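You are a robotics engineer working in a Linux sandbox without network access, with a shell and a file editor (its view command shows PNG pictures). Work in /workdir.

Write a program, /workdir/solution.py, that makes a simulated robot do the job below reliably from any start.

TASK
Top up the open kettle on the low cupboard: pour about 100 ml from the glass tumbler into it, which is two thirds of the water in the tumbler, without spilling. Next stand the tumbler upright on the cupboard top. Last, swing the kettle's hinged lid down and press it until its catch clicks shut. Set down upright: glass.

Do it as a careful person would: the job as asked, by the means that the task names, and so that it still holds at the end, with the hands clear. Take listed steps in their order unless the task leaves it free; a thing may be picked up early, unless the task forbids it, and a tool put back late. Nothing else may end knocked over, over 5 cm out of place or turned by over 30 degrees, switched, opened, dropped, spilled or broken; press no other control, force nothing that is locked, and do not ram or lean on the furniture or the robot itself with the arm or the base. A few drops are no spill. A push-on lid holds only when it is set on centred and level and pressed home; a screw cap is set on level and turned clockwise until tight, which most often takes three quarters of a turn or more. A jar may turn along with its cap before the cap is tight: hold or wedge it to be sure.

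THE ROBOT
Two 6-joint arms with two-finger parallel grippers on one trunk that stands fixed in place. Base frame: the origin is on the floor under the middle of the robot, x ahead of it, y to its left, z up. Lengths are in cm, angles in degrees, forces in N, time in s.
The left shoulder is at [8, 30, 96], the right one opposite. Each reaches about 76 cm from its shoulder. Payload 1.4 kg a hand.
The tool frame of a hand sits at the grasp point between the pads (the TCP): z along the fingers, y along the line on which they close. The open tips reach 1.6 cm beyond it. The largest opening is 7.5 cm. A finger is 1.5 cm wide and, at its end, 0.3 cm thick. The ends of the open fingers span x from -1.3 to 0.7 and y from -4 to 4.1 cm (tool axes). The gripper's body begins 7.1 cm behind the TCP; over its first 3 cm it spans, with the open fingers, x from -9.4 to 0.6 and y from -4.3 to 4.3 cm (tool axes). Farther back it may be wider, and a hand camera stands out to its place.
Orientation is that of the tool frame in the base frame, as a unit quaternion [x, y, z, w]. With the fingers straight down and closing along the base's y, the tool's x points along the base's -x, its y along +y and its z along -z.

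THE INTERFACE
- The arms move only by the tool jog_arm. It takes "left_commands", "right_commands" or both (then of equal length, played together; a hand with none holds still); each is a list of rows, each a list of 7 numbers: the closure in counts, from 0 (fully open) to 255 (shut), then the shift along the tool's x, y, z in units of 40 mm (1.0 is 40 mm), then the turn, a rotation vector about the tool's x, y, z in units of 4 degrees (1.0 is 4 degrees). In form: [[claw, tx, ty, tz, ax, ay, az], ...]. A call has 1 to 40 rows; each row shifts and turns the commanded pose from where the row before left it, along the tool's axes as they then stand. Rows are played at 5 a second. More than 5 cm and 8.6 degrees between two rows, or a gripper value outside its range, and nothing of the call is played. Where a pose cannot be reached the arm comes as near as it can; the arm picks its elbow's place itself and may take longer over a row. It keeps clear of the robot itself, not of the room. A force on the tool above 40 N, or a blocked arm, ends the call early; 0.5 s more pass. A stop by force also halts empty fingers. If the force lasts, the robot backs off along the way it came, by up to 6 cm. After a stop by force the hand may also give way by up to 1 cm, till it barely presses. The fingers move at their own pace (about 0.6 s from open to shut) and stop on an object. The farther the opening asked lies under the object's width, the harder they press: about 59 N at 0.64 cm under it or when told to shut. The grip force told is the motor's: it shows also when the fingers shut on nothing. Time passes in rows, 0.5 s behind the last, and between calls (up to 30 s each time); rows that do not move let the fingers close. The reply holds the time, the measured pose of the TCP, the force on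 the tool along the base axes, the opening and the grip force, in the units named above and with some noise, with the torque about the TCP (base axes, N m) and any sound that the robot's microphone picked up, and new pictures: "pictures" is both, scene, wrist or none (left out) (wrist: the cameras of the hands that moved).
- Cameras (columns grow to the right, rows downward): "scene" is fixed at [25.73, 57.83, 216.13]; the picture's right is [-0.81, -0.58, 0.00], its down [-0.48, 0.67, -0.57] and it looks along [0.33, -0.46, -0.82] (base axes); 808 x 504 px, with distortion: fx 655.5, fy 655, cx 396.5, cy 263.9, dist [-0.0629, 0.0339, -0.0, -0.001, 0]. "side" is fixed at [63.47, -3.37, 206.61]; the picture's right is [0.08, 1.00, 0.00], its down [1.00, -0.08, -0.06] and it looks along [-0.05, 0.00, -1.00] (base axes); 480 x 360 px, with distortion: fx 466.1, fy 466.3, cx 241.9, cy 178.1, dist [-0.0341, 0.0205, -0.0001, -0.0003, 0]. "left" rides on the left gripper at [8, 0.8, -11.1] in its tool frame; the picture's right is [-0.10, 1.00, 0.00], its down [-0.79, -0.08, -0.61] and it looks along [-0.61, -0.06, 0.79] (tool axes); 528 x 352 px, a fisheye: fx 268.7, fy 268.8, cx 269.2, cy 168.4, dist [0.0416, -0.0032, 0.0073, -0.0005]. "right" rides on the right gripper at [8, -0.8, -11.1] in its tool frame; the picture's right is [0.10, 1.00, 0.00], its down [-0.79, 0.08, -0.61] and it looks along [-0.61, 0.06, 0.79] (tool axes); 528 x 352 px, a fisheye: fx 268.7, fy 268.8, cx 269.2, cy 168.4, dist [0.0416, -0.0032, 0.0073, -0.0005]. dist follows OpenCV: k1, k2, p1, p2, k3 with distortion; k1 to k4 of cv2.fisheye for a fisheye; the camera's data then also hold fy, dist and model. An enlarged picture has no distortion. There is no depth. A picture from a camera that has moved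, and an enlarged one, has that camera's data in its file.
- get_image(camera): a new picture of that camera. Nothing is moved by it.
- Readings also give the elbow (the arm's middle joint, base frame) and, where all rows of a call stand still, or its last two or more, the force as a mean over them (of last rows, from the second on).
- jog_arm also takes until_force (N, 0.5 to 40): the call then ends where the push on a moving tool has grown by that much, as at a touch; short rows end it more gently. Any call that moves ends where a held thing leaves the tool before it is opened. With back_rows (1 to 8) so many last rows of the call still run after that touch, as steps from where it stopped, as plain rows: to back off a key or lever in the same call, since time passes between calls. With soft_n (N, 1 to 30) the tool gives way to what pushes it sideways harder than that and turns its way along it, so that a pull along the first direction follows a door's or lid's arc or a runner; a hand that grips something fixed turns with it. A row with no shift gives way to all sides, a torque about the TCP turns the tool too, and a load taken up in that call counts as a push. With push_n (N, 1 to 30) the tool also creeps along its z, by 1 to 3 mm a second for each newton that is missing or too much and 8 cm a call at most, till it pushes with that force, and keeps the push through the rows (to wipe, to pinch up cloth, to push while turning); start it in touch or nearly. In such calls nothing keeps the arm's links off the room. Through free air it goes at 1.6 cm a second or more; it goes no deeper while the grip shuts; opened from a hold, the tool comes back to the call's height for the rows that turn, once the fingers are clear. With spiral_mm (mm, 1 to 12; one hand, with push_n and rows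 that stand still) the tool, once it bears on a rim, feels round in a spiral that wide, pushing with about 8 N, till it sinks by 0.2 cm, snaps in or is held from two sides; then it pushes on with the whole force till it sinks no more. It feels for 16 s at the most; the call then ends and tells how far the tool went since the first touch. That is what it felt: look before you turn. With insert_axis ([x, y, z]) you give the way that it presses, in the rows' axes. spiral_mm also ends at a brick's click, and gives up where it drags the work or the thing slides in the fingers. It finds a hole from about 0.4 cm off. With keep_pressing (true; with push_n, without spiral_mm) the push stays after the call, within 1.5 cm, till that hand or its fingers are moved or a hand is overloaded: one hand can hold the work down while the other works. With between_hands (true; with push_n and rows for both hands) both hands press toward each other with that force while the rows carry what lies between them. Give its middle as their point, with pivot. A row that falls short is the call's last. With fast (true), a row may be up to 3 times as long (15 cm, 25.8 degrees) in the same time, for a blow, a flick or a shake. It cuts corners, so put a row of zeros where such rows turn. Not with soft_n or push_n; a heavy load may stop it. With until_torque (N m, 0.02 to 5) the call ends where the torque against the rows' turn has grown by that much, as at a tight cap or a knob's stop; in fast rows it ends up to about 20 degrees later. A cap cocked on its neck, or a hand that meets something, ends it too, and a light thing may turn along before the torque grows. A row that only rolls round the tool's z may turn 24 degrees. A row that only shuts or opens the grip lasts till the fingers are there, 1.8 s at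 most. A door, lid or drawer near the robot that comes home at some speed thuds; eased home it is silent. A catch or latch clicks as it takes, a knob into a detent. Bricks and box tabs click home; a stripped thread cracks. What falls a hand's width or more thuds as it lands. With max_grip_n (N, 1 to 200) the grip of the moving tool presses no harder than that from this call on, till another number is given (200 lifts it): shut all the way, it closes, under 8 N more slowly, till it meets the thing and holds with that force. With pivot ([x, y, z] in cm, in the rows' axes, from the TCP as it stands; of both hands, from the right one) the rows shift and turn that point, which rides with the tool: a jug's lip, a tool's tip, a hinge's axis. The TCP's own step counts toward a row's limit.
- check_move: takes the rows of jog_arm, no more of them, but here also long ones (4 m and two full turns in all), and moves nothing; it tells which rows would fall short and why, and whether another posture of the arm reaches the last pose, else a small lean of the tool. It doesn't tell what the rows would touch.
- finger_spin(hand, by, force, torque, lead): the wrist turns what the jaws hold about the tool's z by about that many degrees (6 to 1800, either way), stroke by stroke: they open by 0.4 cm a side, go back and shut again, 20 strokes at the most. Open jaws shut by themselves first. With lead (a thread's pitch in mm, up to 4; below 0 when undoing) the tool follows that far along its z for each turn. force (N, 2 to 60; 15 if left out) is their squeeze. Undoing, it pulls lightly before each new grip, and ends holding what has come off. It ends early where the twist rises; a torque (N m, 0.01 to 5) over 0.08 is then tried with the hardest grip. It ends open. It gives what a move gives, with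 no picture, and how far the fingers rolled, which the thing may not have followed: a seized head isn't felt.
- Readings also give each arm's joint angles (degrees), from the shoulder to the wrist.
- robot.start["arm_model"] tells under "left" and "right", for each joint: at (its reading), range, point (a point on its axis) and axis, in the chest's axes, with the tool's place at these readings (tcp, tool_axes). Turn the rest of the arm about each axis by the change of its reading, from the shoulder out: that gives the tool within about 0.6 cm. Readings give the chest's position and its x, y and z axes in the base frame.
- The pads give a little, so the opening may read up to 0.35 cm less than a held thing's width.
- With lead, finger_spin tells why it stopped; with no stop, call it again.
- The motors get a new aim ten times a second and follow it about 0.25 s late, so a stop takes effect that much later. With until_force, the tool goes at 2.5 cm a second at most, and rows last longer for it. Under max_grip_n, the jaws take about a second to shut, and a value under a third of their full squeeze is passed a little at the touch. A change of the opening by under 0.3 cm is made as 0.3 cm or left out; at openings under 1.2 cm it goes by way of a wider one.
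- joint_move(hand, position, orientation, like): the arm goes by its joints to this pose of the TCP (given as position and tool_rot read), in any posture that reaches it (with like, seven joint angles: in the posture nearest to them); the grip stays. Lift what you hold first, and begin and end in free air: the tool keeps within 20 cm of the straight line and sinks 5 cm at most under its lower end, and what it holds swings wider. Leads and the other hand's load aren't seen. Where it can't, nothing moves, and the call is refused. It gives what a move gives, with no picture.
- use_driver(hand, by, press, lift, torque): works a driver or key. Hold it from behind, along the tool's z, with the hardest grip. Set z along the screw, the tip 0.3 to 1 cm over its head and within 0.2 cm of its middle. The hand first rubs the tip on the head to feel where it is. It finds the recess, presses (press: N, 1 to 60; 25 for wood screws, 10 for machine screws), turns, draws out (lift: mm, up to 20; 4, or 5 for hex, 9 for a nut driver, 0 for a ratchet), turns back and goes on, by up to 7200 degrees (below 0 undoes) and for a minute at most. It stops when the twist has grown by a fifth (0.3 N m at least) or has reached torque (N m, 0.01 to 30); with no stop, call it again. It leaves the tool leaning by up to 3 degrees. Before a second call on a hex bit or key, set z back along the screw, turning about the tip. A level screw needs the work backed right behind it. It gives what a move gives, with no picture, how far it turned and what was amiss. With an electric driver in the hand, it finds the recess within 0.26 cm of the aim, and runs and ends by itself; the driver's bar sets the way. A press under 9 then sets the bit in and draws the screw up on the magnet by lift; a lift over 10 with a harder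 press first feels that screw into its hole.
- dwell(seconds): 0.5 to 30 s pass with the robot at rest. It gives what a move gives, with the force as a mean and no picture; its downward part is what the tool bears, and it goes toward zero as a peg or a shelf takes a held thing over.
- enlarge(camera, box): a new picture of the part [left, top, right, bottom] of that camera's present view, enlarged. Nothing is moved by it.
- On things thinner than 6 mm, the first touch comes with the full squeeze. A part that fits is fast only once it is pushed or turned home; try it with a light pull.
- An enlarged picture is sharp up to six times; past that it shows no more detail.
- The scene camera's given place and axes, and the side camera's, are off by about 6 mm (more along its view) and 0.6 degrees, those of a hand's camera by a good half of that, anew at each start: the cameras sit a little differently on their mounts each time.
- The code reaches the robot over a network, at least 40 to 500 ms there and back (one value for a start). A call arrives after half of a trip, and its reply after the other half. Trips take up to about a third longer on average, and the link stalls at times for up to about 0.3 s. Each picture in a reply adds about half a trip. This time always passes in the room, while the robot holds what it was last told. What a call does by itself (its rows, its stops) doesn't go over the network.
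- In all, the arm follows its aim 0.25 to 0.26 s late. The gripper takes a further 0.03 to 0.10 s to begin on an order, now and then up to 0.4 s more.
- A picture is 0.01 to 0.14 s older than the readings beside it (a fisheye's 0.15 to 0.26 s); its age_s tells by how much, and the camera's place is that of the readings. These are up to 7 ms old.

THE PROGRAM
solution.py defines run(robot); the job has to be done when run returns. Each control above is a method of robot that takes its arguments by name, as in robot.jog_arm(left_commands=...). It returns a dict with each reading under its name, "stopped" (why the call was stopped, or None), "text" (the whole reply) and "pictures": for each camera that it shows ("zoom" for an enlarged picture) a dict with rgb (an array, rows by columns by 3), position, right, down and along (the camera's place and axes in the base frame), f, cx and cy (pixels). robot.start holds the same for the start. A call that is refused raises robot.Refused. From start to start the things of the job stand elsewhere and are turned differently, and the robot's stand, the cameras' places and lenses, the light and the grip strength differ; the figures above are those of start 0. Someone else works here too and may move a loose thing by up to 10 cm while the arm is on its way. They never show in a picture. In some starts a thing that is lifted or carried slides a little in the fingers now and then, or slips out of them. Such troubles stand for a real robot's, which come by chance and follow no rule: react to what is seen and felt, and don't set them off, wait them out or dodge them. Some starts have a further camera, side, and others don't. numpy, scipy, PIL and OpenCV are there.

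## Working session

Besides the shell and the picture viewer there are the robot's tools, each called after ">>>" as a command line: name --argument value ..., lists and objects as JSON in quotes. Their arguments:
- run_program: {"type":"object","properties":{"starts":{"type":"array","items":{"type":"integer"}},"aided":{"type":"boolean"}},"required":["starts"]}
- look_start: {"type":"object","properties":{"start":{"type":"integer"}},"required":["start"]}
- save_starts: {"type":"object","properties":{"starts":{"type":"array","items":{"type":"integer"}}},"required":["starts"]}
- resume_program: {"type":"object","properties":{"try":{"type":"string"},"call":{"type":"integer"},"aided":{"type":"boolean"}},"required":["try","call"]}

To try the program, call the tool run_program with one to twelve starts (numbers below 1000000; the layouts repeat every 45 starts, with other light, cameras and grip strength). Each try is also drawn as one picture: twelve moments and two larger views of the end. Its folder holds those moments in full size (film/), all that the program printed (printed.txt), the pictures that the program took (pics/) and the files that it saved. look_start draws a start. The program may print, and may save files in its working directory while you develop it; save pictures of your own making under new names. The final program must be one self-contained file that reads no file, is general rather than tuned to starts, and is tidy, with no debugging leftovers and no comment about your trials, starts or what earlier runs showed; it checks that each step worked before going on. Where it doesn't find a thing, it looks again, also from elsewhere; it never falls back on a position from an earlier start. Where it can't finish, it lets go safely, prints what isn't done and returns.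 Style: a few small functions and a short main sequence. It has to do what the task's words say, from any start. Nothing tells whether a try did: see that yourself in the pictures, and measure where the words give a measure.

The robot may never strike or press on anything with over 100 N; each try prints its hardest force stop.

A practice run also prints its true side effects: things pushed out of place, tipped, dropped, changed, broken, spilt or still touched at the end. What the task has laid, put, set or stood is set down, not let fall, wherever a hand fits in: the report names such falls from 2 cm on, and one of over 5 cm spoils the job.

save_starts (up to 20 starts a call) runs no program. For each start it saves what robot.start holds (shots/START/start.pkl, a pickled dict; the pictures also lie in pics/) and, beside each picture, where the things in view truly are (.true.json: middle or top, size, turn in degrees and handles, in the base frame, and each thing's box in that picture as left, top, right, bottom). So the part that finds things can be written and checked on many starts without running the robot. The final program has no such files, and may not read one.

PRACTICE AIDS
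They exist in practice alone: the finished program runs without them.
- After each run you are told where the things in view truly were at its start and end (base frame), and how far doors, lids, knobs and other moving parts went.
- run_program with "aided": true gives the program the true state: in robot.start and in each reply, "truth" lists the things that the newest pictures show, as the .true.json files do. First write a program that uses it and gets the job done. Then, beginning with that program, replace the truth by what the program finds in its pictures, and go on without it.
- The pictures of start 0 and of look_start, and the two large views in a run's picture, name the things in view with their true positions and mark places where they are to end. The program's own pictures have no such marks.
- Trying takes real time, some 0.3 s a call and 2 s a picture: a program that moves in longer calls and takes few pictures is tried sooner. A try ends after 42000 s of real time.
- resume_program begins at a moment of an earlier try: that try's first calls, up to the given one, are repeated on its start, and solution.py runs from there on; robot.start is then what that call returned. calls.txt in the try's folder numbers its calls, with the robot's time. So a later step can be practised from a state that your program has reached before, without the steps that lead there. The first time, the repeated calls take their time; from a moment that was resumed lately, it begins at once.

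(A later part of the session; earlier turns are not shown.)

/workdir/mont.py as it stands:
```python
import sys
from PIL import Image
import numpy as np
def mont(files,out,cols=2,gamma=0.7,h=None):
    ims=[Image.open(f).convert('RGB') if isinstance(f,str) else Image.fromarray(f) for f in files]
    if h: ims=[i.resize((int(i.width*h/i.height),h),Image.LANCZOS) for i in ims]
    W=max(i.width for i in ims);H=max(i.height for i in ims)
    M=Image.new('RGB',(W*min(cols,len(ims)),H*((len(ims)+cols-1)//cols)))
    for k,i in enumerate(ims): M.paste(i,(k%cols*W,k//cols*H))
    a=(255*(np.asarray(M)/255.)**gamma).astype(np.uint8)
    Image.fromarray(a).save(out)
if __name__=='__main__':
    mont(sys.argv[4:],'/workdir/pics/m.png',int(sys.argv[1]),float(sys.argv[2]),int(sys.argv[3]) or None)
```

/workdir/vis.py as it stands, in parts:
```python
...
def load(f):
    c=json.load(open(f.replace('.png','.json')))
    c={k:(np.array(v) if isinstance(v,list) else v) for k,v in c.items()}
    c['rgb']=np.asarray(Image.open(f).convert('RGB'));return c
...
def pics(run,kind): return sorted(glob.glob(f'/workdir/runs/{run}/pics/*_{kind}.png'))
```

```bash
cd /workdir && cat solution.py | sed -n 430,860p
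```

```text
        return view and {**view, "position": view["position"] - self.error * (camera == "scene")}

    def close_up(self, camera, pose, height):
        return self.picture(camera, pose[0] + height / 2 * UP, np.array([.7, .7, .8]) * height + 6)

    def check(self, camera, outline, pose, height):
        """Looks closely for a thing near a pose; gives its pose and its match, and the picture."""
        if (view := self.close_up(camera, pose, height)) is None:
            return pose, 0, None
        sway = np.array([0, 0, 2, 4, 4, 0]) * (camera == self.scout.side)
        return *fit(view, outline, pose, height / 2, sway + [3, 3, 0, 0, 0, 8]), view

    def search(self, name, outline, height, last, guesses, spread):
        """Looks where a thing last stood, then all over the cupboard with one camera after the other."""
        for camera in self.cameras():
            found = self.check(camera, outline, last, height) if last else (None, 0)
            if found[1] < .42 and (view := self.picture(camera, *self.WORK)):
                sway = np.array([0, 0, 2, 3, 3, 0]) * (camera == self.scout.side)
                fits = sorted((fit(view, outline, guess, height / 2, sway + spread) for guess in guesses), key=lambda f: -f[1])
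                found = max((self.check(camera, outline, pose, height) for pose, _ in fits[:3]), key=lambda f: f[1])
            if found[1] > .42 and found[0][0][0] < self.FARTHEST:
                self.finder[name] = camera
                if camera == self.scout.side:
                    self.scout.move(self.scout.rest)
                return found
        raise Stuck(f"the {name} was not found")

    def kettle_outline(self, eye):
        return kettle_outline(eye, self.lid)

    def find_kettle(self):
        guesses = [(np.array([66, -8, TOP]), rot(UP, yaw)) for yaw in range(0, 360, 20)]
        last = self.kettle and (np.r_[self.kettle[0][:2], TOP], self.kettle[1])
        (foot, R), _, _ = self.search("kettle", self.kettle_outline, 30, last, guesses, [20, 20, 0, 0, 0, 12])
        self.kettle = np.r_[foot[:2], TOP], rot(UP, azimuth(R[:, 0]))

    def sight_kettle(self, arm, spread, least):
        """Finds the kettle exactly, with the camera of the hand that is to work on it."""
        seen, score = fit(arm.picture(), self.kettle_outline, self.kettle, RIM_Z, spread)
        if score < least:
            raise Stuck("the kettle is no longer in front of the hand")
        self.kettle = arm.straighten(seen, RIM_Z)

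    def find_lid(self):
        """Tells whether the lid stands open or lies on the kettle."""
        def score(angle):
            return self.check("scene", lambda eye: kettle_outline(eye, angle), self.kettle, 30)[1]

        self.lid = max((0, LID_OPEN), key=score)

    def find_glass(self):
        guesses = [(np.array([x, y, TOP]), np.eye(3)) for x in (54, 66, 78) for y in range(-6, 40, 12)]
        last = None if self.glass is None else (self.glass, np.eye(3))
        pose, _, view = self.search("tumbler", glass_outline, GLASS_H, last, guesses, [7, 7, 0, 0, 0, 0])
        self.glass = np.r_[pose[0][:2], TOP]
        self.gauge(view, pose)

    def gauge(self, view, glass):
        """Adds what a picture of the upright tumbler shows of its water."""
        self.signs = self.signs + water_signs(view, glass)
        self.level = LEVELS[np.argmax(np.convolve(self.signs, np.hanning(21), "same"))]

    def moved(self, name, outline, pose, height):
        """Tells whether the scene camera shows a thing more clearly somewhere else, as a hand may hide part of it."""
        if self.finder[name] != "scene" or (view := self.close_up("scene", pose, height)) is None:
            return False
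        (_, here), ((foot, _), around) = (fit(view, outline, pose, height / 2, [far, far, 0, 0, 0, 2 * far]) for far in (.7, 11))
        return around > here + .05 and np.linalg.norm(foot - pose[0]) > 1

    def find_front(self):
        for camera in self.cameras():
            if view := self.picture(camera, np.array([55, -3, 72]), np.array([16, 80, 16])):
                fits = [fit(view, cupboard_outline, (np.array([x, -5, TOP]), np.eye(3)), 0, [4, 16, 0, 0, 0, 1])
                        for x in range(45, 70, 5)]
                (self.front, _), score = max(fits, key=lambda f: f[1])
                if score > .2:
                    return
        raise Stuck("the cupboard's edge was not found")

    def correct(self, error):
        """Takes an error out of all that the scene camera has shown."""
        self.error, self.front, self.glass = self.error + error, self.front - error, self.glass - error
        self.kettle = self.kettle[0] - error, self.kettle[1]


# ---------------------------------------------------------------- planning
def leeway(arm, room, poses, hull, with_lid=True):
    """For each tool pose, the least of its clearance and its spare reach."""
    p, R = map(np.array, zip(*poses))
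    pts = p[:, None] + hull @ R.swapaxes(1, 2)
    return np.min([kettle_gap(pts, room.kettle, with_lid), cupboard_gap(pts[:, :len(OPEN_HAND)], room.front),
                   linkage(arm.shoulder, p, R)[2] - .5], 0)


def route(arm, room, pose, lift=0):
    """The stops on the way to a pose, drawing back toward the robot as far as is needed to get round the kettle."""
    def stops(x):
        return [start, *[(np.minimum(p, [x, 99, 199]), R) for p, R in (start, pose)], pose]

    def cost(way):
        total = 0
        for a, b in zip(way, way[1:]):
            tight = np.maximum(3.5 - leeway(arm, room, between(a, b, np.linspace(0, 1, 12)), arm.hull()), 0)
            total += np.linalg.norm(b[0] - a[0]) * (1 + 10 * np.mean(tight ** 2))
        return total

    start = arm.goal[0] + lift * UP, arm.goal[1]
    return min((stops(room.kettle[0][0] - back) for back in (-99, *range(8, 32, 4))), key=cost)


def holding(glass, held):
    """The tool pose that puts the held tumbler at a pose."""
    R = glass[1] @ held[1].T
    return glass[0] - R @ held[0], R


def hold(height, pitch, back=0):
    """The tumbler's pose in tool axes when the fingers take it at that height."""
    R = aim(0, pitch).T
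    return R @ [back, 0, -height], R


def grip_height(pitch, low):
    """How high the fingers go in, so that the camera under them clears the top."""
    return 5.5 if low else max(5.5, 12 - pitch / 4)


def approach_leeway(arm, room, spot, low, az, pitch):
    holds = [hold(grip_height(pitch, low), pitch, back) for back in (0, 8)] + [hold(LOW_GRIP + up, 0) for up in (0, 8)] * low
    return leeway(arm, room, [holding((spot, rot(UP, az)), held) for held in holds], OPEN_HAND).min()


def best_approach(arm, room, spot, low):
    """The roomiest way to take the tumbler at a spot: its rating, its direction and the hand's pitch going in."""
    def rated(az, pitch):
        room_left = min(approach_leeway(arm, room, spot, low, az, pitch), 2.5)
        return room_left - .03 * (30 - pitch) - .004 * abs(az - outward), az, pitch

    outward = azimuth(spot - arm.shoulder)
    return max(rated(outward + off, pitch) for off in range(-42, 25, 3) for pitch in (30, 24, 18) + (13,) * low)


def handover_spot(left, right, room):
    """The place by the front edge that suits both hands best, and the left hand's direction there."""
    def rated(inside, y):
        spot = np.array([room.front[0] + inside, room.kettle[0][1] + y, TOP])
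        giving, az, _ = best_approach(left, room, spot, False)
        carried = np.linspace(room.glass, spot, 8)[1:, None] + GLASS_HULL
        worst = min(giving, best_approach(right, room, spot, True)[0], kettle_gap(carried, room.kettle).min() - 1.5)
        return worst + .05 * min(kettle_gap(spot + GLASS_HULL, room.kettle), 6) + .2 * inside, spot, az

    return max((rated(inside, y) for inside in (3.5, 4.5) for y in range(13, 38)), key=lambda r: r[0])[1:]


def further_in(arm, room):
    """The arm's place, moved away from the edge as far as the hand has room."""
    foot, R = arm.place
    for shift in np.linspace(max(room.front[0] + 5.5 - foot[0], 0), 0, 6):
        poses = [holding((np.r_[foot[:2] + shift * X[:2], TOP + up], R), arm.held) for up in (0, 8)]
        if not shift or leeway(arm, room, poses, arm.hull()).min() > 1.2:
            return foot + shift * X, R


def pouring(room, held, way, tilt, rise=0):
    """The tool pose for a tilt. way: the tumbler's side that pours, the direction, the lip's place over the opening."""
    side, toward, lip = way
    R, full = (rot(UP, toward) @ rot(Y, t) @ rot(UP, -side) for t in (tilt, 68))
    pivot = room.kettle[0] + (RIM_Z + rise) * UP + rot(UP, toward) @ lip
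    pivot -= full @ (GLASS_RIM * heading(side) + (GLASS_H - LOW_GRIP) * UP)
    return holding((pivot - LOW_GRIP * R[:, 2], R), held)


def best_pour(arm, room):
    def rated(way):
        side, _, lip = way
        room_left = leeway(arm, room, [pouring(room, arm.held, way, t) for t in (20, 35, 52, 76)], hull).min()
        return min(room_left, 1.8) - .2 * lip[2] - .15 * abs(lip[1]) - .1 * abs(lip[0] + 1) - .02 * abs(abs(side) - 55)

    def reaches(way):
        return linkage(arm.shoulder, *pouring(room, arm.held, way, 76))[2] > -1

    hull = arm.hull()
    ways = [way for way in product((-75, -60, -45, 45, 60, 75), range(-180, 180, 10), [(-1, 0, 4)]) if reaches(way)]
    lips = list(product((-2.5, -1, .5), (-2, -1, 0, 1, 2), (3.5, 4.5, 5.5)))
    best = sorted(ways, key=rated)[-12:]
    return max(((side, toward, lip) for side, toward, _ in best for lip in lips), key=rated)


def on_lid(kettle, way, angle, off):
    """The tool pose that has the fingertips beside the lid's knob, so far off its outer face."""
    side, az, pitch = way
    R = aim(az, pitch)
    return kettle[0] + kettle[1] @ (HINGE + rot(Y, angle) @ [-8, 3.1 * side, off]) - 1.3 * R[:, 2], R


def best_push(arms, room):
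    def rated(choice):
        arm, way = choice
        start = leeway(arm, room, [on_lid(room.kettle, way, LID_OPEN, 6)], hand_hull(0))
        swing = leeway(arm, room, [on_lid(room.kettle, way, a, 1.5) for a in (80, 55, 25, 0)], hand_hull(0)[20:], False)
        knob = kettle[0] + kettle[1] @ [-1.3, 0, 22]
        p, R = on_lid(kettle, way, 0, 1.2)
        beside = np.linalg.norm(p + hand_hull(0) @ R.T - knob, axis=1).min() - .5
        return min(start.min(), swing.min(), beside, 2) + .02 * way[2] - .003 * abs(way[1] - azimuth(kettle[0] - arm.shoulder))

    kettle = room.kettle
    return max(((arm, (side, azimuth(kettle[0] - arm.shoulder) + off, pitch)) for arm in arms for side in (-1, 1)
                for off in range(-30, 31, 10) for pitch in range(10, 50, 5)), key=rated)


# ---------------------------------------------------------------- handling the tumbler
def close_in(arm, room, low):
    """Looks at the tumbler from nearer and nearer until the fingers are lined up; gives its pose and the hand's pitch."""
    _, az, pitch = best_approach(arm, room, room.glass, low)
    glass, spread, least = room.glass, [4.5, 4.5, 3, 6, 6, 0], .2
    arm.move(*route(arm, room, holding((glass, rot(UP, az)), hold(13, pitch + 15, 16))))
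    for back, in_view_from_above in ((8, True), (4, True), (4, False)):
        arm.settle()
        view = arm.picture(CLOSE_UP)
        seen, score = fit(view, lambda eye: glass_outline(eye, room.level), (glass, np.eye(3)), 5, spread)
        if score < least or in_view_from_above and room.moved("tumbler", glass_outline, (room.glass, np.eye(3)), GLASS_H):
            raise Stuck("the tumbler is no longer in front of the hand")
        room.gauge(view, seen)
        glass, spread, least = arm.straighten(seen, 5)[0], [1.8, 1.8, 1.5, 3, 3, 0], .45 * score
        room.correct((room.glass - glass) * [1, 1, 0])
        if back == 8 or approach_leeway(arm, room, room.glass, low, az, pitch) < .5:
            _, az, pitch = best_approach(arm, room, room.glass, low)
        if approach_leeway(arm, room, room.glass, low, az, pitch) < -.5:
            raise Stuck("the tumbler is out of reach")
        arm.move(holding((glass, rot(UP, az)), hold(grip_height(pitch, low), pitch, back)), speed=9)
    return (glass, rot(UP, az)), pitch


def take(arm, room, low):
    """Grips the tumbler, low and level or from above."""
    place, pitch = close_in(arm, room, low)
    for held in [hold(grip_height(pitch, low), pitch)] + [hold(LOW_GRIP, 0, .2)] * low:
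        arm.move(holding(place, held), speed=5, spin=20)
        arm.settle()
    arm.grip(255)
    if not arm.has_glass():
        raise Stuck("the fingers missed the tumbler")
    arm.held, arm.width, arm.place, arm.place_skew, arm.trim = held, arm.opening(), place, arm.skew, np.zeros(6)
    arm.load = GLASS_WEIGHT + water_ml(room.level) / 100


def look_at_held(arm, room):
    """Checks that the tumbler is in the fingers and finds how it sits there. As it tapers, a slide widens the grip."""
    if not arm.has_glass():
        raise Stuck("the tumbler has slipped from the fingers")
    view, (p, R), (foot, axes) = arm.picture(CLOSE_UP), arm.pose(), arm.held
    felt = (arm.opening() - arm.width) * GLASS_H / 2 / (GLASS_RIM - GLASS_FOOT)
    spread = np.array([1.2, 1.2, 1.5, 4, 10, 0])
    guesses = [(felt, 1), (felt + 2, 1)] if felt > 1 else [(0, .15), (0, 1)]
    glass, score = max((fit(view, glass_outline, (p + R @ (foot - slid * axes[:, 2]), R @ axes), 3 + slid, share * spread)
                        for slid, share in guesses), key=lambda f: f[1])
    if score > .28 or felt > 1:
        arm.held, arm.width = ((glass[0] - p) @ R, R.T @ glass[1]), arm.opening()
        if glass[1][2, 2] > .99:
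            room.gauge(view, glass)


def put_down(arm, room, lift=0):
    """Stands the tumbler at the arm's place, lets go and draws the hand back."""
    arm.skew = arm.place_skew
    arm.move(*route(arm, room, arm.above(4), lift))
    look_at_held(arm, room)
    arm.move(arm.above(1.5), speed=8)
    try:
        arm.settle(.4)
        arm.load, arm.goal = 0, arm.above(0)
    except Stuck as why:
        print("Lowering the tumbler no further, as", why)
        arm.load, arm.goal = 0, arm.pose()
    arm.play(between(arm.command, arm.led(*arm.goal), eased(14)))
    room.glass = np.r_[arm.place[0][:2], TOP]
    let_go(arm, room)


def let_go(arm, room):
    """Opens the hand, backs it straight off and brings it to rest."""
    arm.load, arm.held = 0, None
    arm.grip(0)
    p, R = arm.goal
    if np.linalg.norm(p - arm.rest[0]) > 10:
        arm.move((p - 8 * heading(azimuth(R[:, 2])) + UP, R), speed=7)
    arm.trim = np.zeros(6)
    arm.move(*route(arm, room, arm.rest))
    if arm.lost:
        arm.resume()


def withdraw(arm, room, why):
    """After a mishap: brings the hand to rest, standing the tumbler down first if it holds it."""
    for _ in range(3):
        print("Drawing back, as", why)
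        try:
            return put_down(arm, room) if arm.held and arm.has_glass() else let_go(arm, room)
        except Stuck as again:
            why = again
    raise why


# ---------------------------------------------------------------- pouring
def check_hold(arm, room):
    look_at_held(arm, room)
    foot, axes = arm.held
    if abs(foot @ axes[:, 2] + LOW_GRIP) > 1.8 or abs(axes[2, 2]) > .22:
        raise Stuck("the tumbler has slid in the fingers")


def line_up(arm, room, tilt):
    """Brings the tumbler to the kettle's opening, tilted but not yet pouring; gives the way to pour."""
    arm.move(*route(arm, room, pouring(room, arm.held, best_pour(arm, room), 0, 3), lift=3)[:-1])
    check_hold(arm, room)
    if room.moved("kettle", kettle_outline, room.kettle, 30):
        room.find_kettle()
    stood, way = room.kettle, best_pour(arm, room)
    arm.move(*route(arm, room, pouring(room, arm.held, way, 0, 3)))
    for rise, spread in ((3, [2.5, 2.5, 2.5, 6, 6, 5]), (0, [1, 1, 1, 3, 3, 3])):
        check_hold(arm, room)
        arm.move(pouring(room, arm.held, way, tilt, rise), speed=8, spin=16)
        arm.settle(.5)
        room.sight_kettle(arm, spread, .16)
    check_hold(arm, room)
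    arm.move(pouring(room, arm.held, way, tilt), speed=7, spin=10)
    arm.settle(.3)
    if room.moved("kettle", kettle_outline, stood, 30):
        raise Stuck("the kettle has been moved")
    return way


def pour(arm, room, way, start, keep):
    """Tips the tumbler briskly, so that the water leaves its lip cleanly, and rights it when just so much is left."""
    end = tilt_keeping(keep) + OVER_TILT
    tilts = np.r_[np.linspace(start, end, 11)[1:], [end] * 5, np.linspace(end, 20, 11)[1:]]
    leaving = np.interp(range(len(tilts)), [8, 18], [(water_ml(room.level) - keep) / 100, 0])
    arm.load, room.signs = GLASS_WEIGHT + keep / 100, 0
    try:
        arm.play([arm.led(*pouring(room, arm.held, way, tilt), extra) for tilt, extra in zip(tilts, leaving)])
    finally:
        arm.move(pouring(room, arm.held, way, 0, 2))
    look_at_held(arm, room)


def top_up(left, right, room):
    """Pours, after handing the tumbler over where need be, until it stands again with the right amount left."""
    full = keep = None
    for _ in range(9):
        room.find_kettle()
        room.find_glass()
        if full and water_ml(room.level) < keep + 12:
            print(f"Poured about {full - water_ml(room.level):.0f} ml of {full:.0f} ml; the tumbler stands.")
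            return
        here, there = (best_approach(right, room, at, True)[0] for at in (room.glass, handover_spot(left, right, room)[0]))
        arm = right if here > min(there - .8, 1.6) else left
        try:
            take(arm, room, low=arm is right)
            if arm is right:
                tilt = min(tilt_keeping(water_ml(room.level)) - 12, 36)
                way = line_up(right, room, tilt)
                full = full or water_ml(room.level)
                keep = np.clip(full - (WANTED_ML + full * 2 / 3) / 2, 35, 70)
                pour(right, room, way, tilt, keep)
                right.place = further_in(right, room)
            else:
                spot, az = handover_spot(left, right, room)
                left.place = np.r_[spot[:2], left.place[0][2]], rot(UP, az)
            put_down(arm, room, lift=2 * (arm is left))
        except Stuck as why:
            withdraw(arm, room, why)
    raise Stuck("the tumbler could not be emptied far enough")


# ---------------------------------------------------------------- the lid
def lay_fingers_on_lid(arm, room, az):
    """Looks at the kettle from close by, then swings the lid down with the shut fingers if it stands open."""
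    arm.move(*route(arm, room, (room.kettle[0] + 26 * UP - 21 * heading(az), aim(az, 38))))
    arm.settle()
    room.sight_kettle(arm, [3, 3, 3, 6, 6, 6], .25)
    way = best_push([arm], room)[1]
    arm.grip(255)
    arm.move(*route(arm, room, on_lid(room.kettle, way, room.lid, 6)))
    arm.settle()
    arm.move(*[on_lid(room.kettle, way, angle, 1.5) for angle in np.linspace(room.lid, 0, 12)], speed=4)
    arm.goal, room.lid = on_lid(room.kettle, way, 0, 1), 0


def press_home(arm):
    """Presses down and lets up, harder each time, until the catch clicks; then lifts the fingers off."""
    for force in (10, 14, 18, 22, 27, 32):
        if "click" not in arm.heard:
            arm.play([arm.led(*arm.goal, -push) for push in np.interp(range(28), [-1, 13, 15, 27], [0, force, force, 0])])
    p, R = arm.goal
    arm.move((p + 4 * UP - 4 * R[:, 2], R), speed=8)


def shut_lid(arms, room):
    for _ in range(4):
        room.find_kettle()
        arm, (_, az, _) = best_push(arms, room)
        arm.heard = ""
        try:
            lay_fingers_on_lid(arm, room, az)
            press_home(arm)
            arm.move(*route(arm, room, arm.rest))
        except Stuck as why:
            withdraw(arm, room, why)
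        room.find_lid()
        if "click" in arm.heard and room.lid == 0:
            print("The lid has clicked shut.")
            return
    raise Stuck("its catch did not click")


def run(robot):
    left, right = Arm(robot, "left"), Arm(robot, "right")
    room = Room(robot, left)
    left_to_do = "pouring, standing the tumbler down and shutting the lid"
    try:
        for arm in (right, left):
            arm.move(arm.rest)
        room.find_front()
        top_up(left, right, room)
        left_to_do = "shutting the lid"
        shut_lid((right, left), room)
    except Stuck as why:
        print(f"Not done: {left_to_do}, as {why}.")
```

```bash
cd /workdir && ls runs/033_start231 && cat runs/033_start231/printed.txt && cut -c1-170 runs/033_start231/calls.txt | sed -n 70,130p; ls runs/033_start231/pics | head -100
```

```text
calls.txt
film
film.png
pics
printed.txt
solution.py
Drawing back, as the left arm fell short (stopped in row 14 (left hand): the held thing left the tool)
Drawing back, as the right arm fell short (stopped in row 16 (right hand): the held thing left the tool)
Drawing back, as the tumbler is out of reach
Drawing back, as the tumbler is out of reach
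Drawing back, as the tumbler is out of reach
Drawing back, as the tumbler is out of reach
Drawing back, as the tumbler is out of reach
Drawing back, as the tumbler is out of reach
Not done: pouring, standing the tumbler down and shutting the lid, as the tumbler could not be emptied far enough.
70 127.2 s enlarge
71 127.6 s enlarge
72 129.6 s jog_arm
73 129.7 s enlarge
74 131.1 s jog_arm
75 133.4 s jog_arm
76 134.4 s jog_arm
77 137.4 s jog_arm
78 138.3 s jog_arm
79 139.3 s jog_arm
80 141.1 s jog_arm
81 145.9 s jog_arm
82 147.0 s dwell
83 149.0 s jog_arm
84 151.6 s jog_arm
85 156.6 s jog_arm
86 157.3 s joint_move
87 157.4 s enlarge
88 157.8 s enlarge
89 158.2 s enlarge
90 161.0 s enlarge
91 161.4 s enlarge
92 161.8 s enlarge
93 162.2 s enlarge
94 162.5 s enlarge
95 164.7 s enlarge
96 165.0 s enlarge
97 165.4 s enlarge
98 173.2 s jog_arm
99 174.2 s jog_arm
100 174.3 s enlarge
101 177.1 s jog_arm
102 177.1 s enlarge
103 179.9 s jog_arm
104 180.9 s jog_arm
105 181.8 s jog_arm
106 182.8 s jog_arm
107 182.9 s enlarge
108 184.9 s jog_arm
109 187.5 s jog_arm
110 192.5 s jog_arm
111 192.6 s enlarge
112 193.1 s enlarge
113 193.5 s enlarge
114 196.5 s enlarge
115 196.9 s enlarge
116 197.4 s enlarge
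117 197.8 s enlarge
118 206.1 s jog_arm
119 207.1 s jog_arm
120 207.2 s enlarge
121 210.0 s jog_arm
122 210.0 s enlarge
123 212.9 s jog_arm
124 213.9 s jog_arm
125 214.8 s jog_arm
126 215.8 s jog_arm
127 216.9 s jog_arm
128 217.9 s jog_arm
129 217.9 s enlarge
130 220.0 s jog_arm
000_left.json
000_left.png
000_right.json
000_right.png
000_scene.json
000_scene.png
000_side.json
000_side.png
003_zoom.json
003_zoom.png
004_zoom.json
004_zoom.png
006_zoom.json
006_zoom.png
008_zoom.json
008_zoom.png
009_zoom.json
009_zoom.png
010_zoom.json
010_zoom.png
011_zoom.json
011_zoom.png
012_zoom.json
012_zoom.png
013_zoom.json
013_zoom.png
018_zoom.json
018_zoom.png
019_zoom.json
019_zoom.png
025_zoom.json
025_zoom.png
026_zoom.json
026_zoom.png
029_zoom.json
029_zoom.png
042_zoom.json
042_zoom.png
043_zoom.json
043_zoom.png
045_zoom.json
045_zoom.png
046_zoom.json
046_zoom.png
047_zoom.json
047_zoom.png
048_zoom.json
048_zoom.png
052_zoom.json
052_zoom.png
053_zoom.json
053_zoom.png
058_zoom.json
058_zoom.png
059_zoom.json
059_zoom.png
063_zoom.json
063_zoom.png
070_zoom.json
070_zoom.png
078_zoom.json
078_zoom.png
079_zoom.json
079_zoom.png
083_zoom.json
083_zoom.png
084_zoom.json
084_zoom.png
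088_zoom.json
088_zoom.png
089_zoom.json
089_zoom.png
091_zoom.json
091_zoom.png
108_zoom.json
108_zoom.png
109_zoom.json
109_zoom.png
110_zoom.json
110_zoom.png
111_zoom.json
111_zoom.png
112_zoom.json
112_zoom.png
113_zoom.json
113_zoom.png
114_zoom.json
114_zoom.png
115_zoom.json
115_zoom.png
116_zoom.json
116_zoom.png
117_zoom.json
117_zoom.png
119_zoom.json
119_zoom.png
123_zoom.json
123_zoom.png
125_zoom.json
125_zoom.png
```

```bash
cd /workdir && cat t11.py && python3 t11.py runs/033_start111 runs/033_start124 runs/033_start137 runs/033_start156 runs/033_start174 runs/033_start200 runs/033_start213 runs/033_start257 runs/033_start304
```

```text
from t5 import *
from mont import mont
def one(run):
    V=[load(f) for f in pics(run,'zoom')]
    V=[v for v in V if v['position'][2]<140]
    v=V[-1]
    # tool pose from the camera's nominal mount
    Cb=np.array([v['right'],v['down'],v['along']]).T
    full=np.array([[.10,1,0],[-.79,.08,-.61],[-.61,.06,.79]]).T
    ray=lambda u:u/np.linalg.norm(u)
    a=ray(full@[(270-269.2)/268.7,(180-168.4)/268.8,1]);r=ray(full[:,0]-a*(a@full[:,0]));Ct=np.array([r,np.cross(a,r),a]).T
    R=Cb@Ct.T;p=np.array(v['position'])-R@[8,-.8,-11.1];h=hold(3.5,0,.2)
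    g,s=fit(v,glass_outline,(p+R@h[0],R@h[1]),3,[1.8,1.8,2,5,10,0])
    im=cv2.resize((255*(v['rgb']/255.)**.6).astype(np.uint8),None,fx=1,fy=1)
    lv=lambda ml:np.interp(ml,[water_ml(l) for l in LEVELS],LEVELS)
    toward=azimuth((v['position']-g[0])@g[1])
    for share,col in((.57,(0,90,255)),(2/3,(0,220,0)),(.77,(255,40,0))):
        for a0 in(-70,-6,58):
            q=project(v,g[0]+waterline(lv(156*(1-share)),toward+a0,12)@g[1].T)
            cv2.line(im,(int(q[0].real),int(q[0].imag)),(int(q[-1].real),int(q[-1].imag)),col,2)
    c=project(v,g[0]+2.6*g[1][:,2]);w=int(im.shape[0]*.44)
    cr=cv2.getRectSubPix(im,(w,w),(c.real,c.imag))[::-1,::-1].copy()
    cv2.putText(cr,run.split('start')[1],(8,30),0,1,(255,255,0),2)
    e=cv2.GaussianBlur(edge_map(v),(0,0),1)
    near=match(v,e,g[0]+np.array([strokes(waterline(l,toward-60,120)) for l in LEVELS])@g[1].T)
    return cr,'%s fit %.2f near-line %.2f -> %.0f%%'%(run[-2:],s,LEVELS[np.argmax(near)],100-water_ml(LEVELS[np.argmax(near)])/1.56)
if __name__=='__main__':
    o=Pool(2).map(one,sys.argv[1:]);print('\n'.join(x[1] for x in o));mont([x[0] for x in o],'pics/m.png',5,1,300)multiprocessing.pool.RemoteTraceback: 
"""
Traceback (most recent call last):
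  File "/workdir/t11.py", line 6, in one
    v=V[-1]
      ~^^^^
IndexError: list index out of range
"""

The above exception was the direct cause of the following exception:

Traceback (most recent call last):
  File "/workdir/t11.py", line 28, in <module>
    o=Pool(2).map(one,sys.argv[1:]);print('\n'.join(x[1] for x in o));mont([x[0] for x in o],'pics/m.png',5,1,300)
IndexError: list index out of range
```

```bash
cd /workdir && head -20 t5.py; grep -n "def pics" *.py
```

```text
from t2 import *
exec(open('/workdir/src/c_arm.py').read()); exec(open('/workdir/src/d_room.py').read())
import sys
def heldviews(run,h):
    L=log(run);out=[];mount=None
    for i,cam,f,r in zooms(run):
        if cam!=h: continue
        j=max(k for k in range(i) if L[k][0]=='jog_arm'); rr=L[j][2]; v=load(f)
        p=np.array(rr[h+'_position']);R=Rot.from_quat(rr[h+'_tool_rot']).as_matrix()
        if mount is None: mount=(fit(v,finger_outline,(p,R),0,[1.3,1.3,1.3,0,0,0])[0][0]-p)@R
        if rr[h+'_grip_width']<7.2:
            out.append((i,{**v,'position':(v['position']-R@mount-p)@R,**{k:np.array(v[k])@R for k in('right','down','along')}}))
    return out
def one(run):
    V=heldviews(run,'right');held=hold(3.5,0,.2);o=[]
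    for k,(i,v) in enumerate(V):
        g,s=fit(v,glass_outline,held,3,[1.2,1.2,1.5,4,10,0])
        g2,s2=fit(v,glass_outline,held,3,[.1,.1,.1,.3,.3,0])
        lines=glass_outline((v['position']-held[0])@held[1])@held[1].T+held[0]
        s0=match(v,cv2.GaussianBlur(edge_map(v),(0,0),1.5),lines[None])[0]
vis.py:31:def pics(run,kind): return sorted(glob.glob(f'/workdir/runs/{run}/pics/*_{kind}.png'))
```

```bash
cd /workdir && python3 t11.py 033_start111 033_start124 033_start137 033_start156 033_start174 033_start200 033_start213 033_start257 033_start304; cat vis.py | head -60; cat vt.py | head -60
```

```text
11 fit 0.51 near-line 3.36 -> 59%
24 fit 0.55 near-line 3.03 -> 65%
37 fit 0.47 near-line 7.92 -> -28%
56 fit 0.42 near-line 8.58 -> -41%
74 fit 0.52 near-line 3.09 -> 64%
00 fit 0.45 near-line 3.33 -> 59%
13 fit 0.59 near-line 2.70 -> 71%
57 fit 0.41 near-line 2.85 -> 68%
04 fit 0.38 near-line 2.58 -> 73%
import json,pickle,glob,os,cv2,numpy as np
from PIL import Image
from scipy.spatial.transform import Rotation as Rot
from mont import mont
def load(f):
    c=json.load(open(f.replace('.png','.json')))
    c={k:(np.array(v) if isinstance(v,list) else v) for k,v in c.items()}
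    c['rgb']=np.asarray(Image.open(f).convert('RGB'));return c
def pj(c,P):
    d=np.array(P,float)-c['position']; z=d@c['along']
    return np.stack([c['cx']+c['f']*(d@c['right'])/z, c['cy']+c['f']*(d@c['down'])/z],-1)
def rect(c,o,a,b,ra,rb,s=30,grid=True,g=.6):
    # rectify picture onto plane o+u*a+v*b
    u=np.arange(ra[0],ra[1],1/s);v=np.arange(rb[1],rb[0],-1/s)
    P=o+u[None,:,None]*a+v[:,None,None]*b
    m=pj(c,P).astype(np.float32)
    im=cv2.remap(c['rgb'],m[...,0],m[...,1],cv2.INTER_CUBIC)
    im=(255*(im/255.)**g).astype(np.uint8)
    if grid:
        ov=im.copy()
        for x in range(int(ra[0]),int(ra[1])+1):
            X=int((x-ra[0])*s);cv2.line(ov,(X,0),(X,im.shape[0]),(255,0,0) if x%5==0 else (0,255,0),1)
        for y in range(int(rb[0]),int(rb[1])+1):
            Y=int((rb[1]-y)*s);cv2.line(ov,(0,Y),(im.shape[1],Y),(255,0,0) if y%5==0 else (0,255,0),1)
        im=cv2.addWeighted(im,.8,ov,.2,0)
        for x in range(int(ra[0]),int(ra[1])+1):
            if x%5==0: cv2.putText(im,str(x),(int((x-ra[0])*s),12),0,.5,(255,255,0))
        for y in range(int(rb[0]),int(rb[1])+1):
            if y%5==0: cv2.putText(im,str(y),(0,int((rb[1]-y)*s)),0,.5,(255,255,0))
    return im
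def pics(run,kind): return sorted(glob.glob(f'/workdir/runs/{run}/pics/*_{kind}.png'))
from vis import *
from plan0 import truth
import time
for f in ('a_geom','b_vision'): exec(open(f'/workdir/src/{f}.py').read())
def draw(view,lines,pose=None,col=(0,255,0),im=None,k=1):
    if im is None: im=cv2.resize((255*(view['rgb']/255.)**.7).astype(np.uint8),None,fx=k,fy=k,interpolation=cv2.INTER_CUBIC)
    if callable(lines): lines=lines((view['position']-pose[0])@pose[1])
    if pose is not None: lines=lines@pose[1].T+pose[0]
    for a,b in (project(view,lines)+.5+.5j)*k-.5-.5j:
        a,b=a+.25*(b-a),a+.75*(b-a)
        cv2.line(im,(int(a.real*16),int(a.imag*16)),(int(b.real*16),int(b.imag*16)),col,1,cv2.LINE_AA,4)
    return im
def crop(view,im,P,m,k=1):
    c=project(view,np.array(P,float))*k;s=abs(project(view,np.array(P,float)+view['right'])-c/k)*k*m
    return cv2.getRectSubPix(im,(int(2*s),int(2*s)),(c.real,c.imag))
def log(run): return pickle.load(open(f'/workdir/runs/{run}/log.pkl','rb'))
```

View /workdir/pics/m.png

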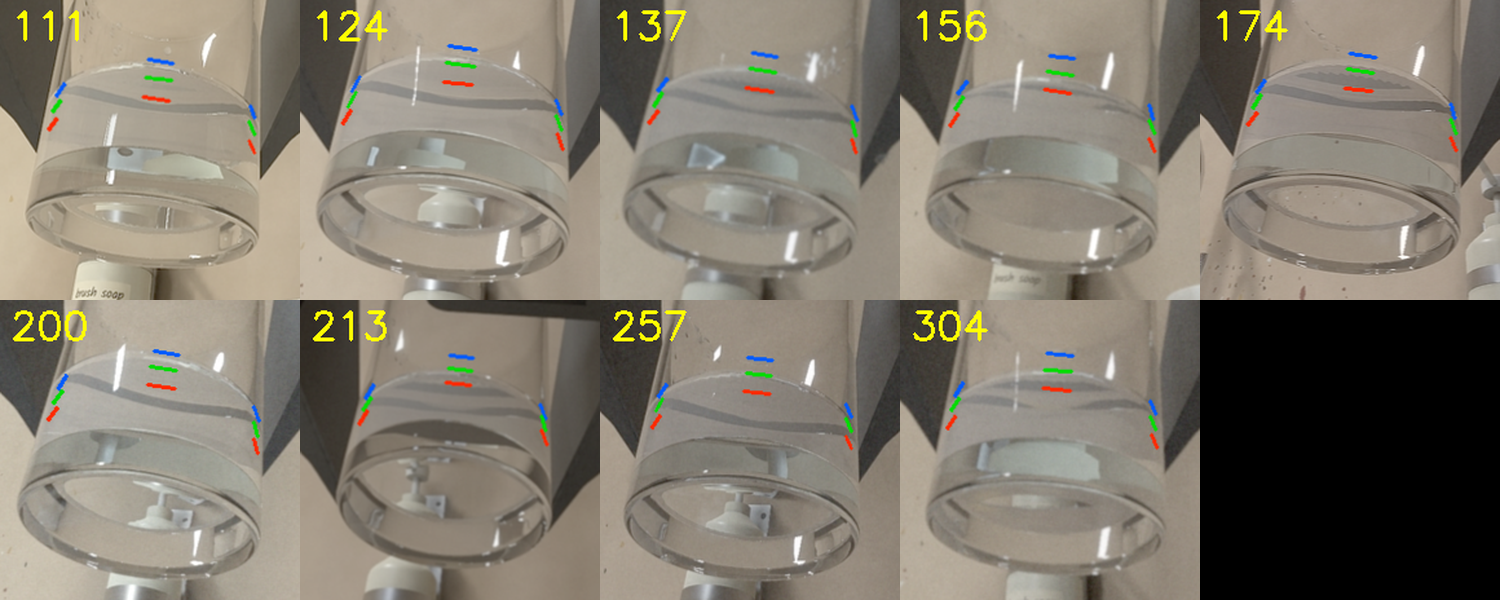

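```bash
cd /workdir && cat > t12.py <<'E'
from vt import *
import sys
from mont import mont
run='033_start231'
F=pics(run,'zoom')
for f in F[30:62]:
    v=load(f); print(os.path.basename(f), v['position'].round(0), v['rgb'].shape, round(float(v['f'])))
E
python3 t12.py; cat src/z_dev.py; cat build.sh
```

```text
088_zoom.png [34.  4. 84.] (528, 528, 3) 342
089_zoom.png [ 41.  56. 186.] (507, 808, 3) 2613
091_zoom.png [38.  5. 84.] (528, 528, 3) 342
108_zoom.png [ 41.  56. 186.] (507, 808, 3) 1283
109_zoom.png [ 41.  56. 186.] (507, 808, 3) 2613
110_zoom.png [ 41.  56. 186.] (507, 808, 3) 845
111_zoom.png [ 41.  56. 186.] (507, 808, 3) 2606
112_zoom.png [ 41.  56. 186.] (507, 808, 3) 2606
113_zoom.png [ 41.  56. 186.] (507, 808, 3) 2902
114_zoom.png [ 48. -21. 206.] (358, 480, 3) 2585
115_zoom.png [ 48. -21. 206.] (358, 480, 3) 595
116_zoom.png [ 48. -21. 206.] (358, 480, 3) 2797
117_zoom.png [ 48. -21. 206.] (358, 480, 3) 2685
119_zoom.png [ 48. -21. 206.] (358, 480, 3) 2926
123_zoom.png [47. 17. 93.] (528, 528, 3) 342
125_zoom.png [54. 14. 89.] (528, 528, 3) 342
130_zoom.png [60. 11. 86.] (528, 528, 3) 342
135_zoom.png [ 41.  56. 186.] (507, 808, 3) 1300
136_zoom.png [ 41.  56. 186.] (507, 808, 3) 2790
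137_zoom.png [ 41.  56. 186.] (507, 808, 3) 845
138_zoom.png [ 41.  56. 186.] (507, 808, 3) 2878
140_zoom.png [ 41.  56. 186.] (507, 808, 3) 2878
141_zoom.png [ 41.  56. 186.] (507, 808, 3) 2904
142_zoom.png [ 48. -21. 206.] (358, 480, 3) 2680
146_zoom.png [47. 16. 94.] (528, 528, 3) 342
148_zoom.png [54. 14. 90.] (528, 528, 3) 342
155_zoom.png [60. 11. 87.] (528, 528, 3) 342
160_zoom.png [ 41.  56. 186.] (507, 808, 3) 1321
161_zoom.png [ 41.  56. 186.] (507, 808, 3) 2788
162_zoom.png [ 41.  56. 186.] (507, 808, 3) 845
163_zoom.png [ 41.  56. 186.] (507, 808, 3) 2930
164_zoom.png [ 41.  56. 186.] (507, 808, 3) 2587


import pickle, re
class Rec:
    def __init__(s,robot):
        s.r=robot; s.start=robot.start; s.Refused=robot.Refused; s.log=[('start',{},s.strip(robot.start))]; s.truth={}; s.keep(robot.start)
    def keep(s,r):
        for t in r.get('truth') or []: s.truth[t['name']]=t
    def strip(s,r):
        o={k:v for k,v in r.items() if k not in('pictures','scene','left','right','side')}
        o['pictures']={c:{k:v for k,v in p.items() if k!='rgb'} for c,p in r.get('pictures',{}).items()}
        return o
    def __getattr__(s,n):
        def f(**kw):
            r=getattr(s.r,n)(**kw); s.log.append((n,kw,s.strip(r))); s.keep(r); return r
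        return f
NOTES=[]
def fmt(x):
    if isinstance(x,np.ndarray): return '['+' '.join('%.2f'%v for v in x.ravel())+']'
    return '%.2f'%x if isinstance(x,(float,np.floating)) else str(x)
def note(*a): NOTES.append('%d '%(len(REC.log)-1)+' '.join(map(fmt,a)))
def tell(tag,a):
    p,R=a.pose();r=a.reply;g=REC.truth.get('brush glass');l=REC.truth.get('kettle lid')
    if g and CFG.get('truth',1) and not tag.startswith(('press','end')):
        a.robot.get_image(camera='scene');g=REC.truth['brush glass'];l=REC.truth['kettle lid']
    extra=[f'{k}={v}' for k,v in r.items() if re.search('sound|heard|click|thud|mic',k+' '+(v if isinstance(v,str) and k!='text' else ''))]
    extra+=[l[:60] for l in r['text'].split('\n') if 'out of reach' in l]
    if tag[:3] in('lid','pre'): t=('lid',l and l['now'],'F',np.array(r[a.side+'_contact_force']))
    elif a.held is not None: t=('est',p+R@(a.held[0]+5*a.held[1][:,2]),np.degrees(np.arccos(min(1,(R@a.held[1])[2,2]))),'true',g and g['centre'],g and g['tilt'],'w',r[a.side+'_grip_width'])
    else: t=('p',p,'true',g and g['centre'],g and g['tilt'])
    note(tag,a.side[0],'t',r['time'],'miss',np.r_[a.goal[0]-p,turn_between(R,a.goal[1])],'trim',a.trim,*t,*extra)
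def peek(a,room):
    if CFG.get('peek',1): room.picture('scene',room.kettle[0]+22*UP,np.array([20,20,14]))
main=run
def run(robot):
    global REC
    REC=robot=Rec(robot)
    for k,v in CFG.items():
        if isinstance(v,dict): CFG[k]=v.get(round(robot.start['pictures']['scene']['f'],1),v[None])
    try: main(robot)
    except Stuck as e: print('STUCK',e)
    except Exception as e:
        import traceback; print('CRASH',traceback.format_exc()[-400:])
    finally:
        pickle.dump(robot.log,open('log.pkl','wb'));open('notes.txt','w').write('\n'.join(NOTES)+'\n')
        for n in NOTES:
            pass
# own-estimate corruption, to exercise the recovery branches
COUNT={}
def nth(k): COUNT[k]=COUNT.get(k,0)+1; return COUNT[k]
_take,_fk,_ch=take,Room.find_kettle,check_hold
def take(arm,room,low):
    d=CFG.get('fg'); n=nth('take')
    if d and n<=len(d) and d[n-1]: room.glass=room.glass+np.r_[d[n-1],0]; note('FAKE glass',d[n-1])
    return _take(arm,room,low)
def fk(room):
    _fk(room); import inspect
    who=inspect.stack()[1].function; d=CFG.get('fk')
    if d and who=='shut_lid' and nth(who)==1: room.kettle=room.kettle[0]+np.r_[d,0],room.kettle[1]; note('FAKE kettle',d)
Room.find_kettle=fk
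def check_hold(arm,room):
    _ch(arm,room)
    if nth('ch')==CFG.get('fs'): raise Stuck('FAKE slide')
_lu=line_up
def line_up(arm,room,tilt):
    d=CFG.get('fk')
    if d and nth('lu')==1: room.kettle=room.kettle[0]+np.r_[d,0],room.kettle[1]; note('FAKE kettle',d)
    return _lu(arm,room,tilt)
_pour=pour
def pour(arm,room,way,start,keep):
    return _pour(arm,room,way,start,keep+CFG.get('short',0)*(nth('pour')==1))
#!/bin/bash
# dev build: build.sh "dry=1,..."
cd /workdir
(cat src/[a-e]_*.py src/z_dev.py; echo "CFG=dict(dry=0,lidonly=0,stop=0,extra=0,rate=20,hold=6); CFG.update(dict($1))") > solution.py
```

```bash
cd /workdir && cat > t12.py <<'E'
from vt import *
import sys
from mont import mont
run='033_start231'
ims=[]
for n in (110,115,116,117,119,123,125,130):
    v=load(f'runs/{run}/pics/{n}_zoom.png'); im=(255*(v['rgb']/255.)**.7).astype(np.uint8).copy(); cv2.putText(im,str(n),(8,30),0,1,(255,255,0),2); ims.append(im)
mont(ims,'pics/m.png',4,1,380)
E
python3 t12.py; cat mont.py
```

```text
import sys
from PIL import Image
import numpy as np
def mont(files,out,cols=2,gamma=0.7,h=None):
    ims=[Image.open(f).convert('RGB') if isinstance(f,str) else Image.fromarray(f) for f in files]
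    if h: ims=[i.resize((int(i.width*h/i.height),h),Image.LANCZOS) for i in ims]
    W=max(i.width for i in ims);H=max(i.height for i in ims)
    M=Image.new('RGB',(W*min(cols,len(ims)),H*((len(ims)+cols-1)//cols)))
    for k,i in enumerate(ims): M.paste(i,(k%cols*W,k//cols*H))
    a=(255*(np.asarray(M)/255.)**gamma).astype(np.uint8)
    Image.fromarray(a).save(out)
if __name__=='__main__':
    mont(sys.argv[4:],'/workdir/pics/m.png',int(sys.argv[1]),float(sys.argv[2]),int(sys.argv[3]) or None)
```

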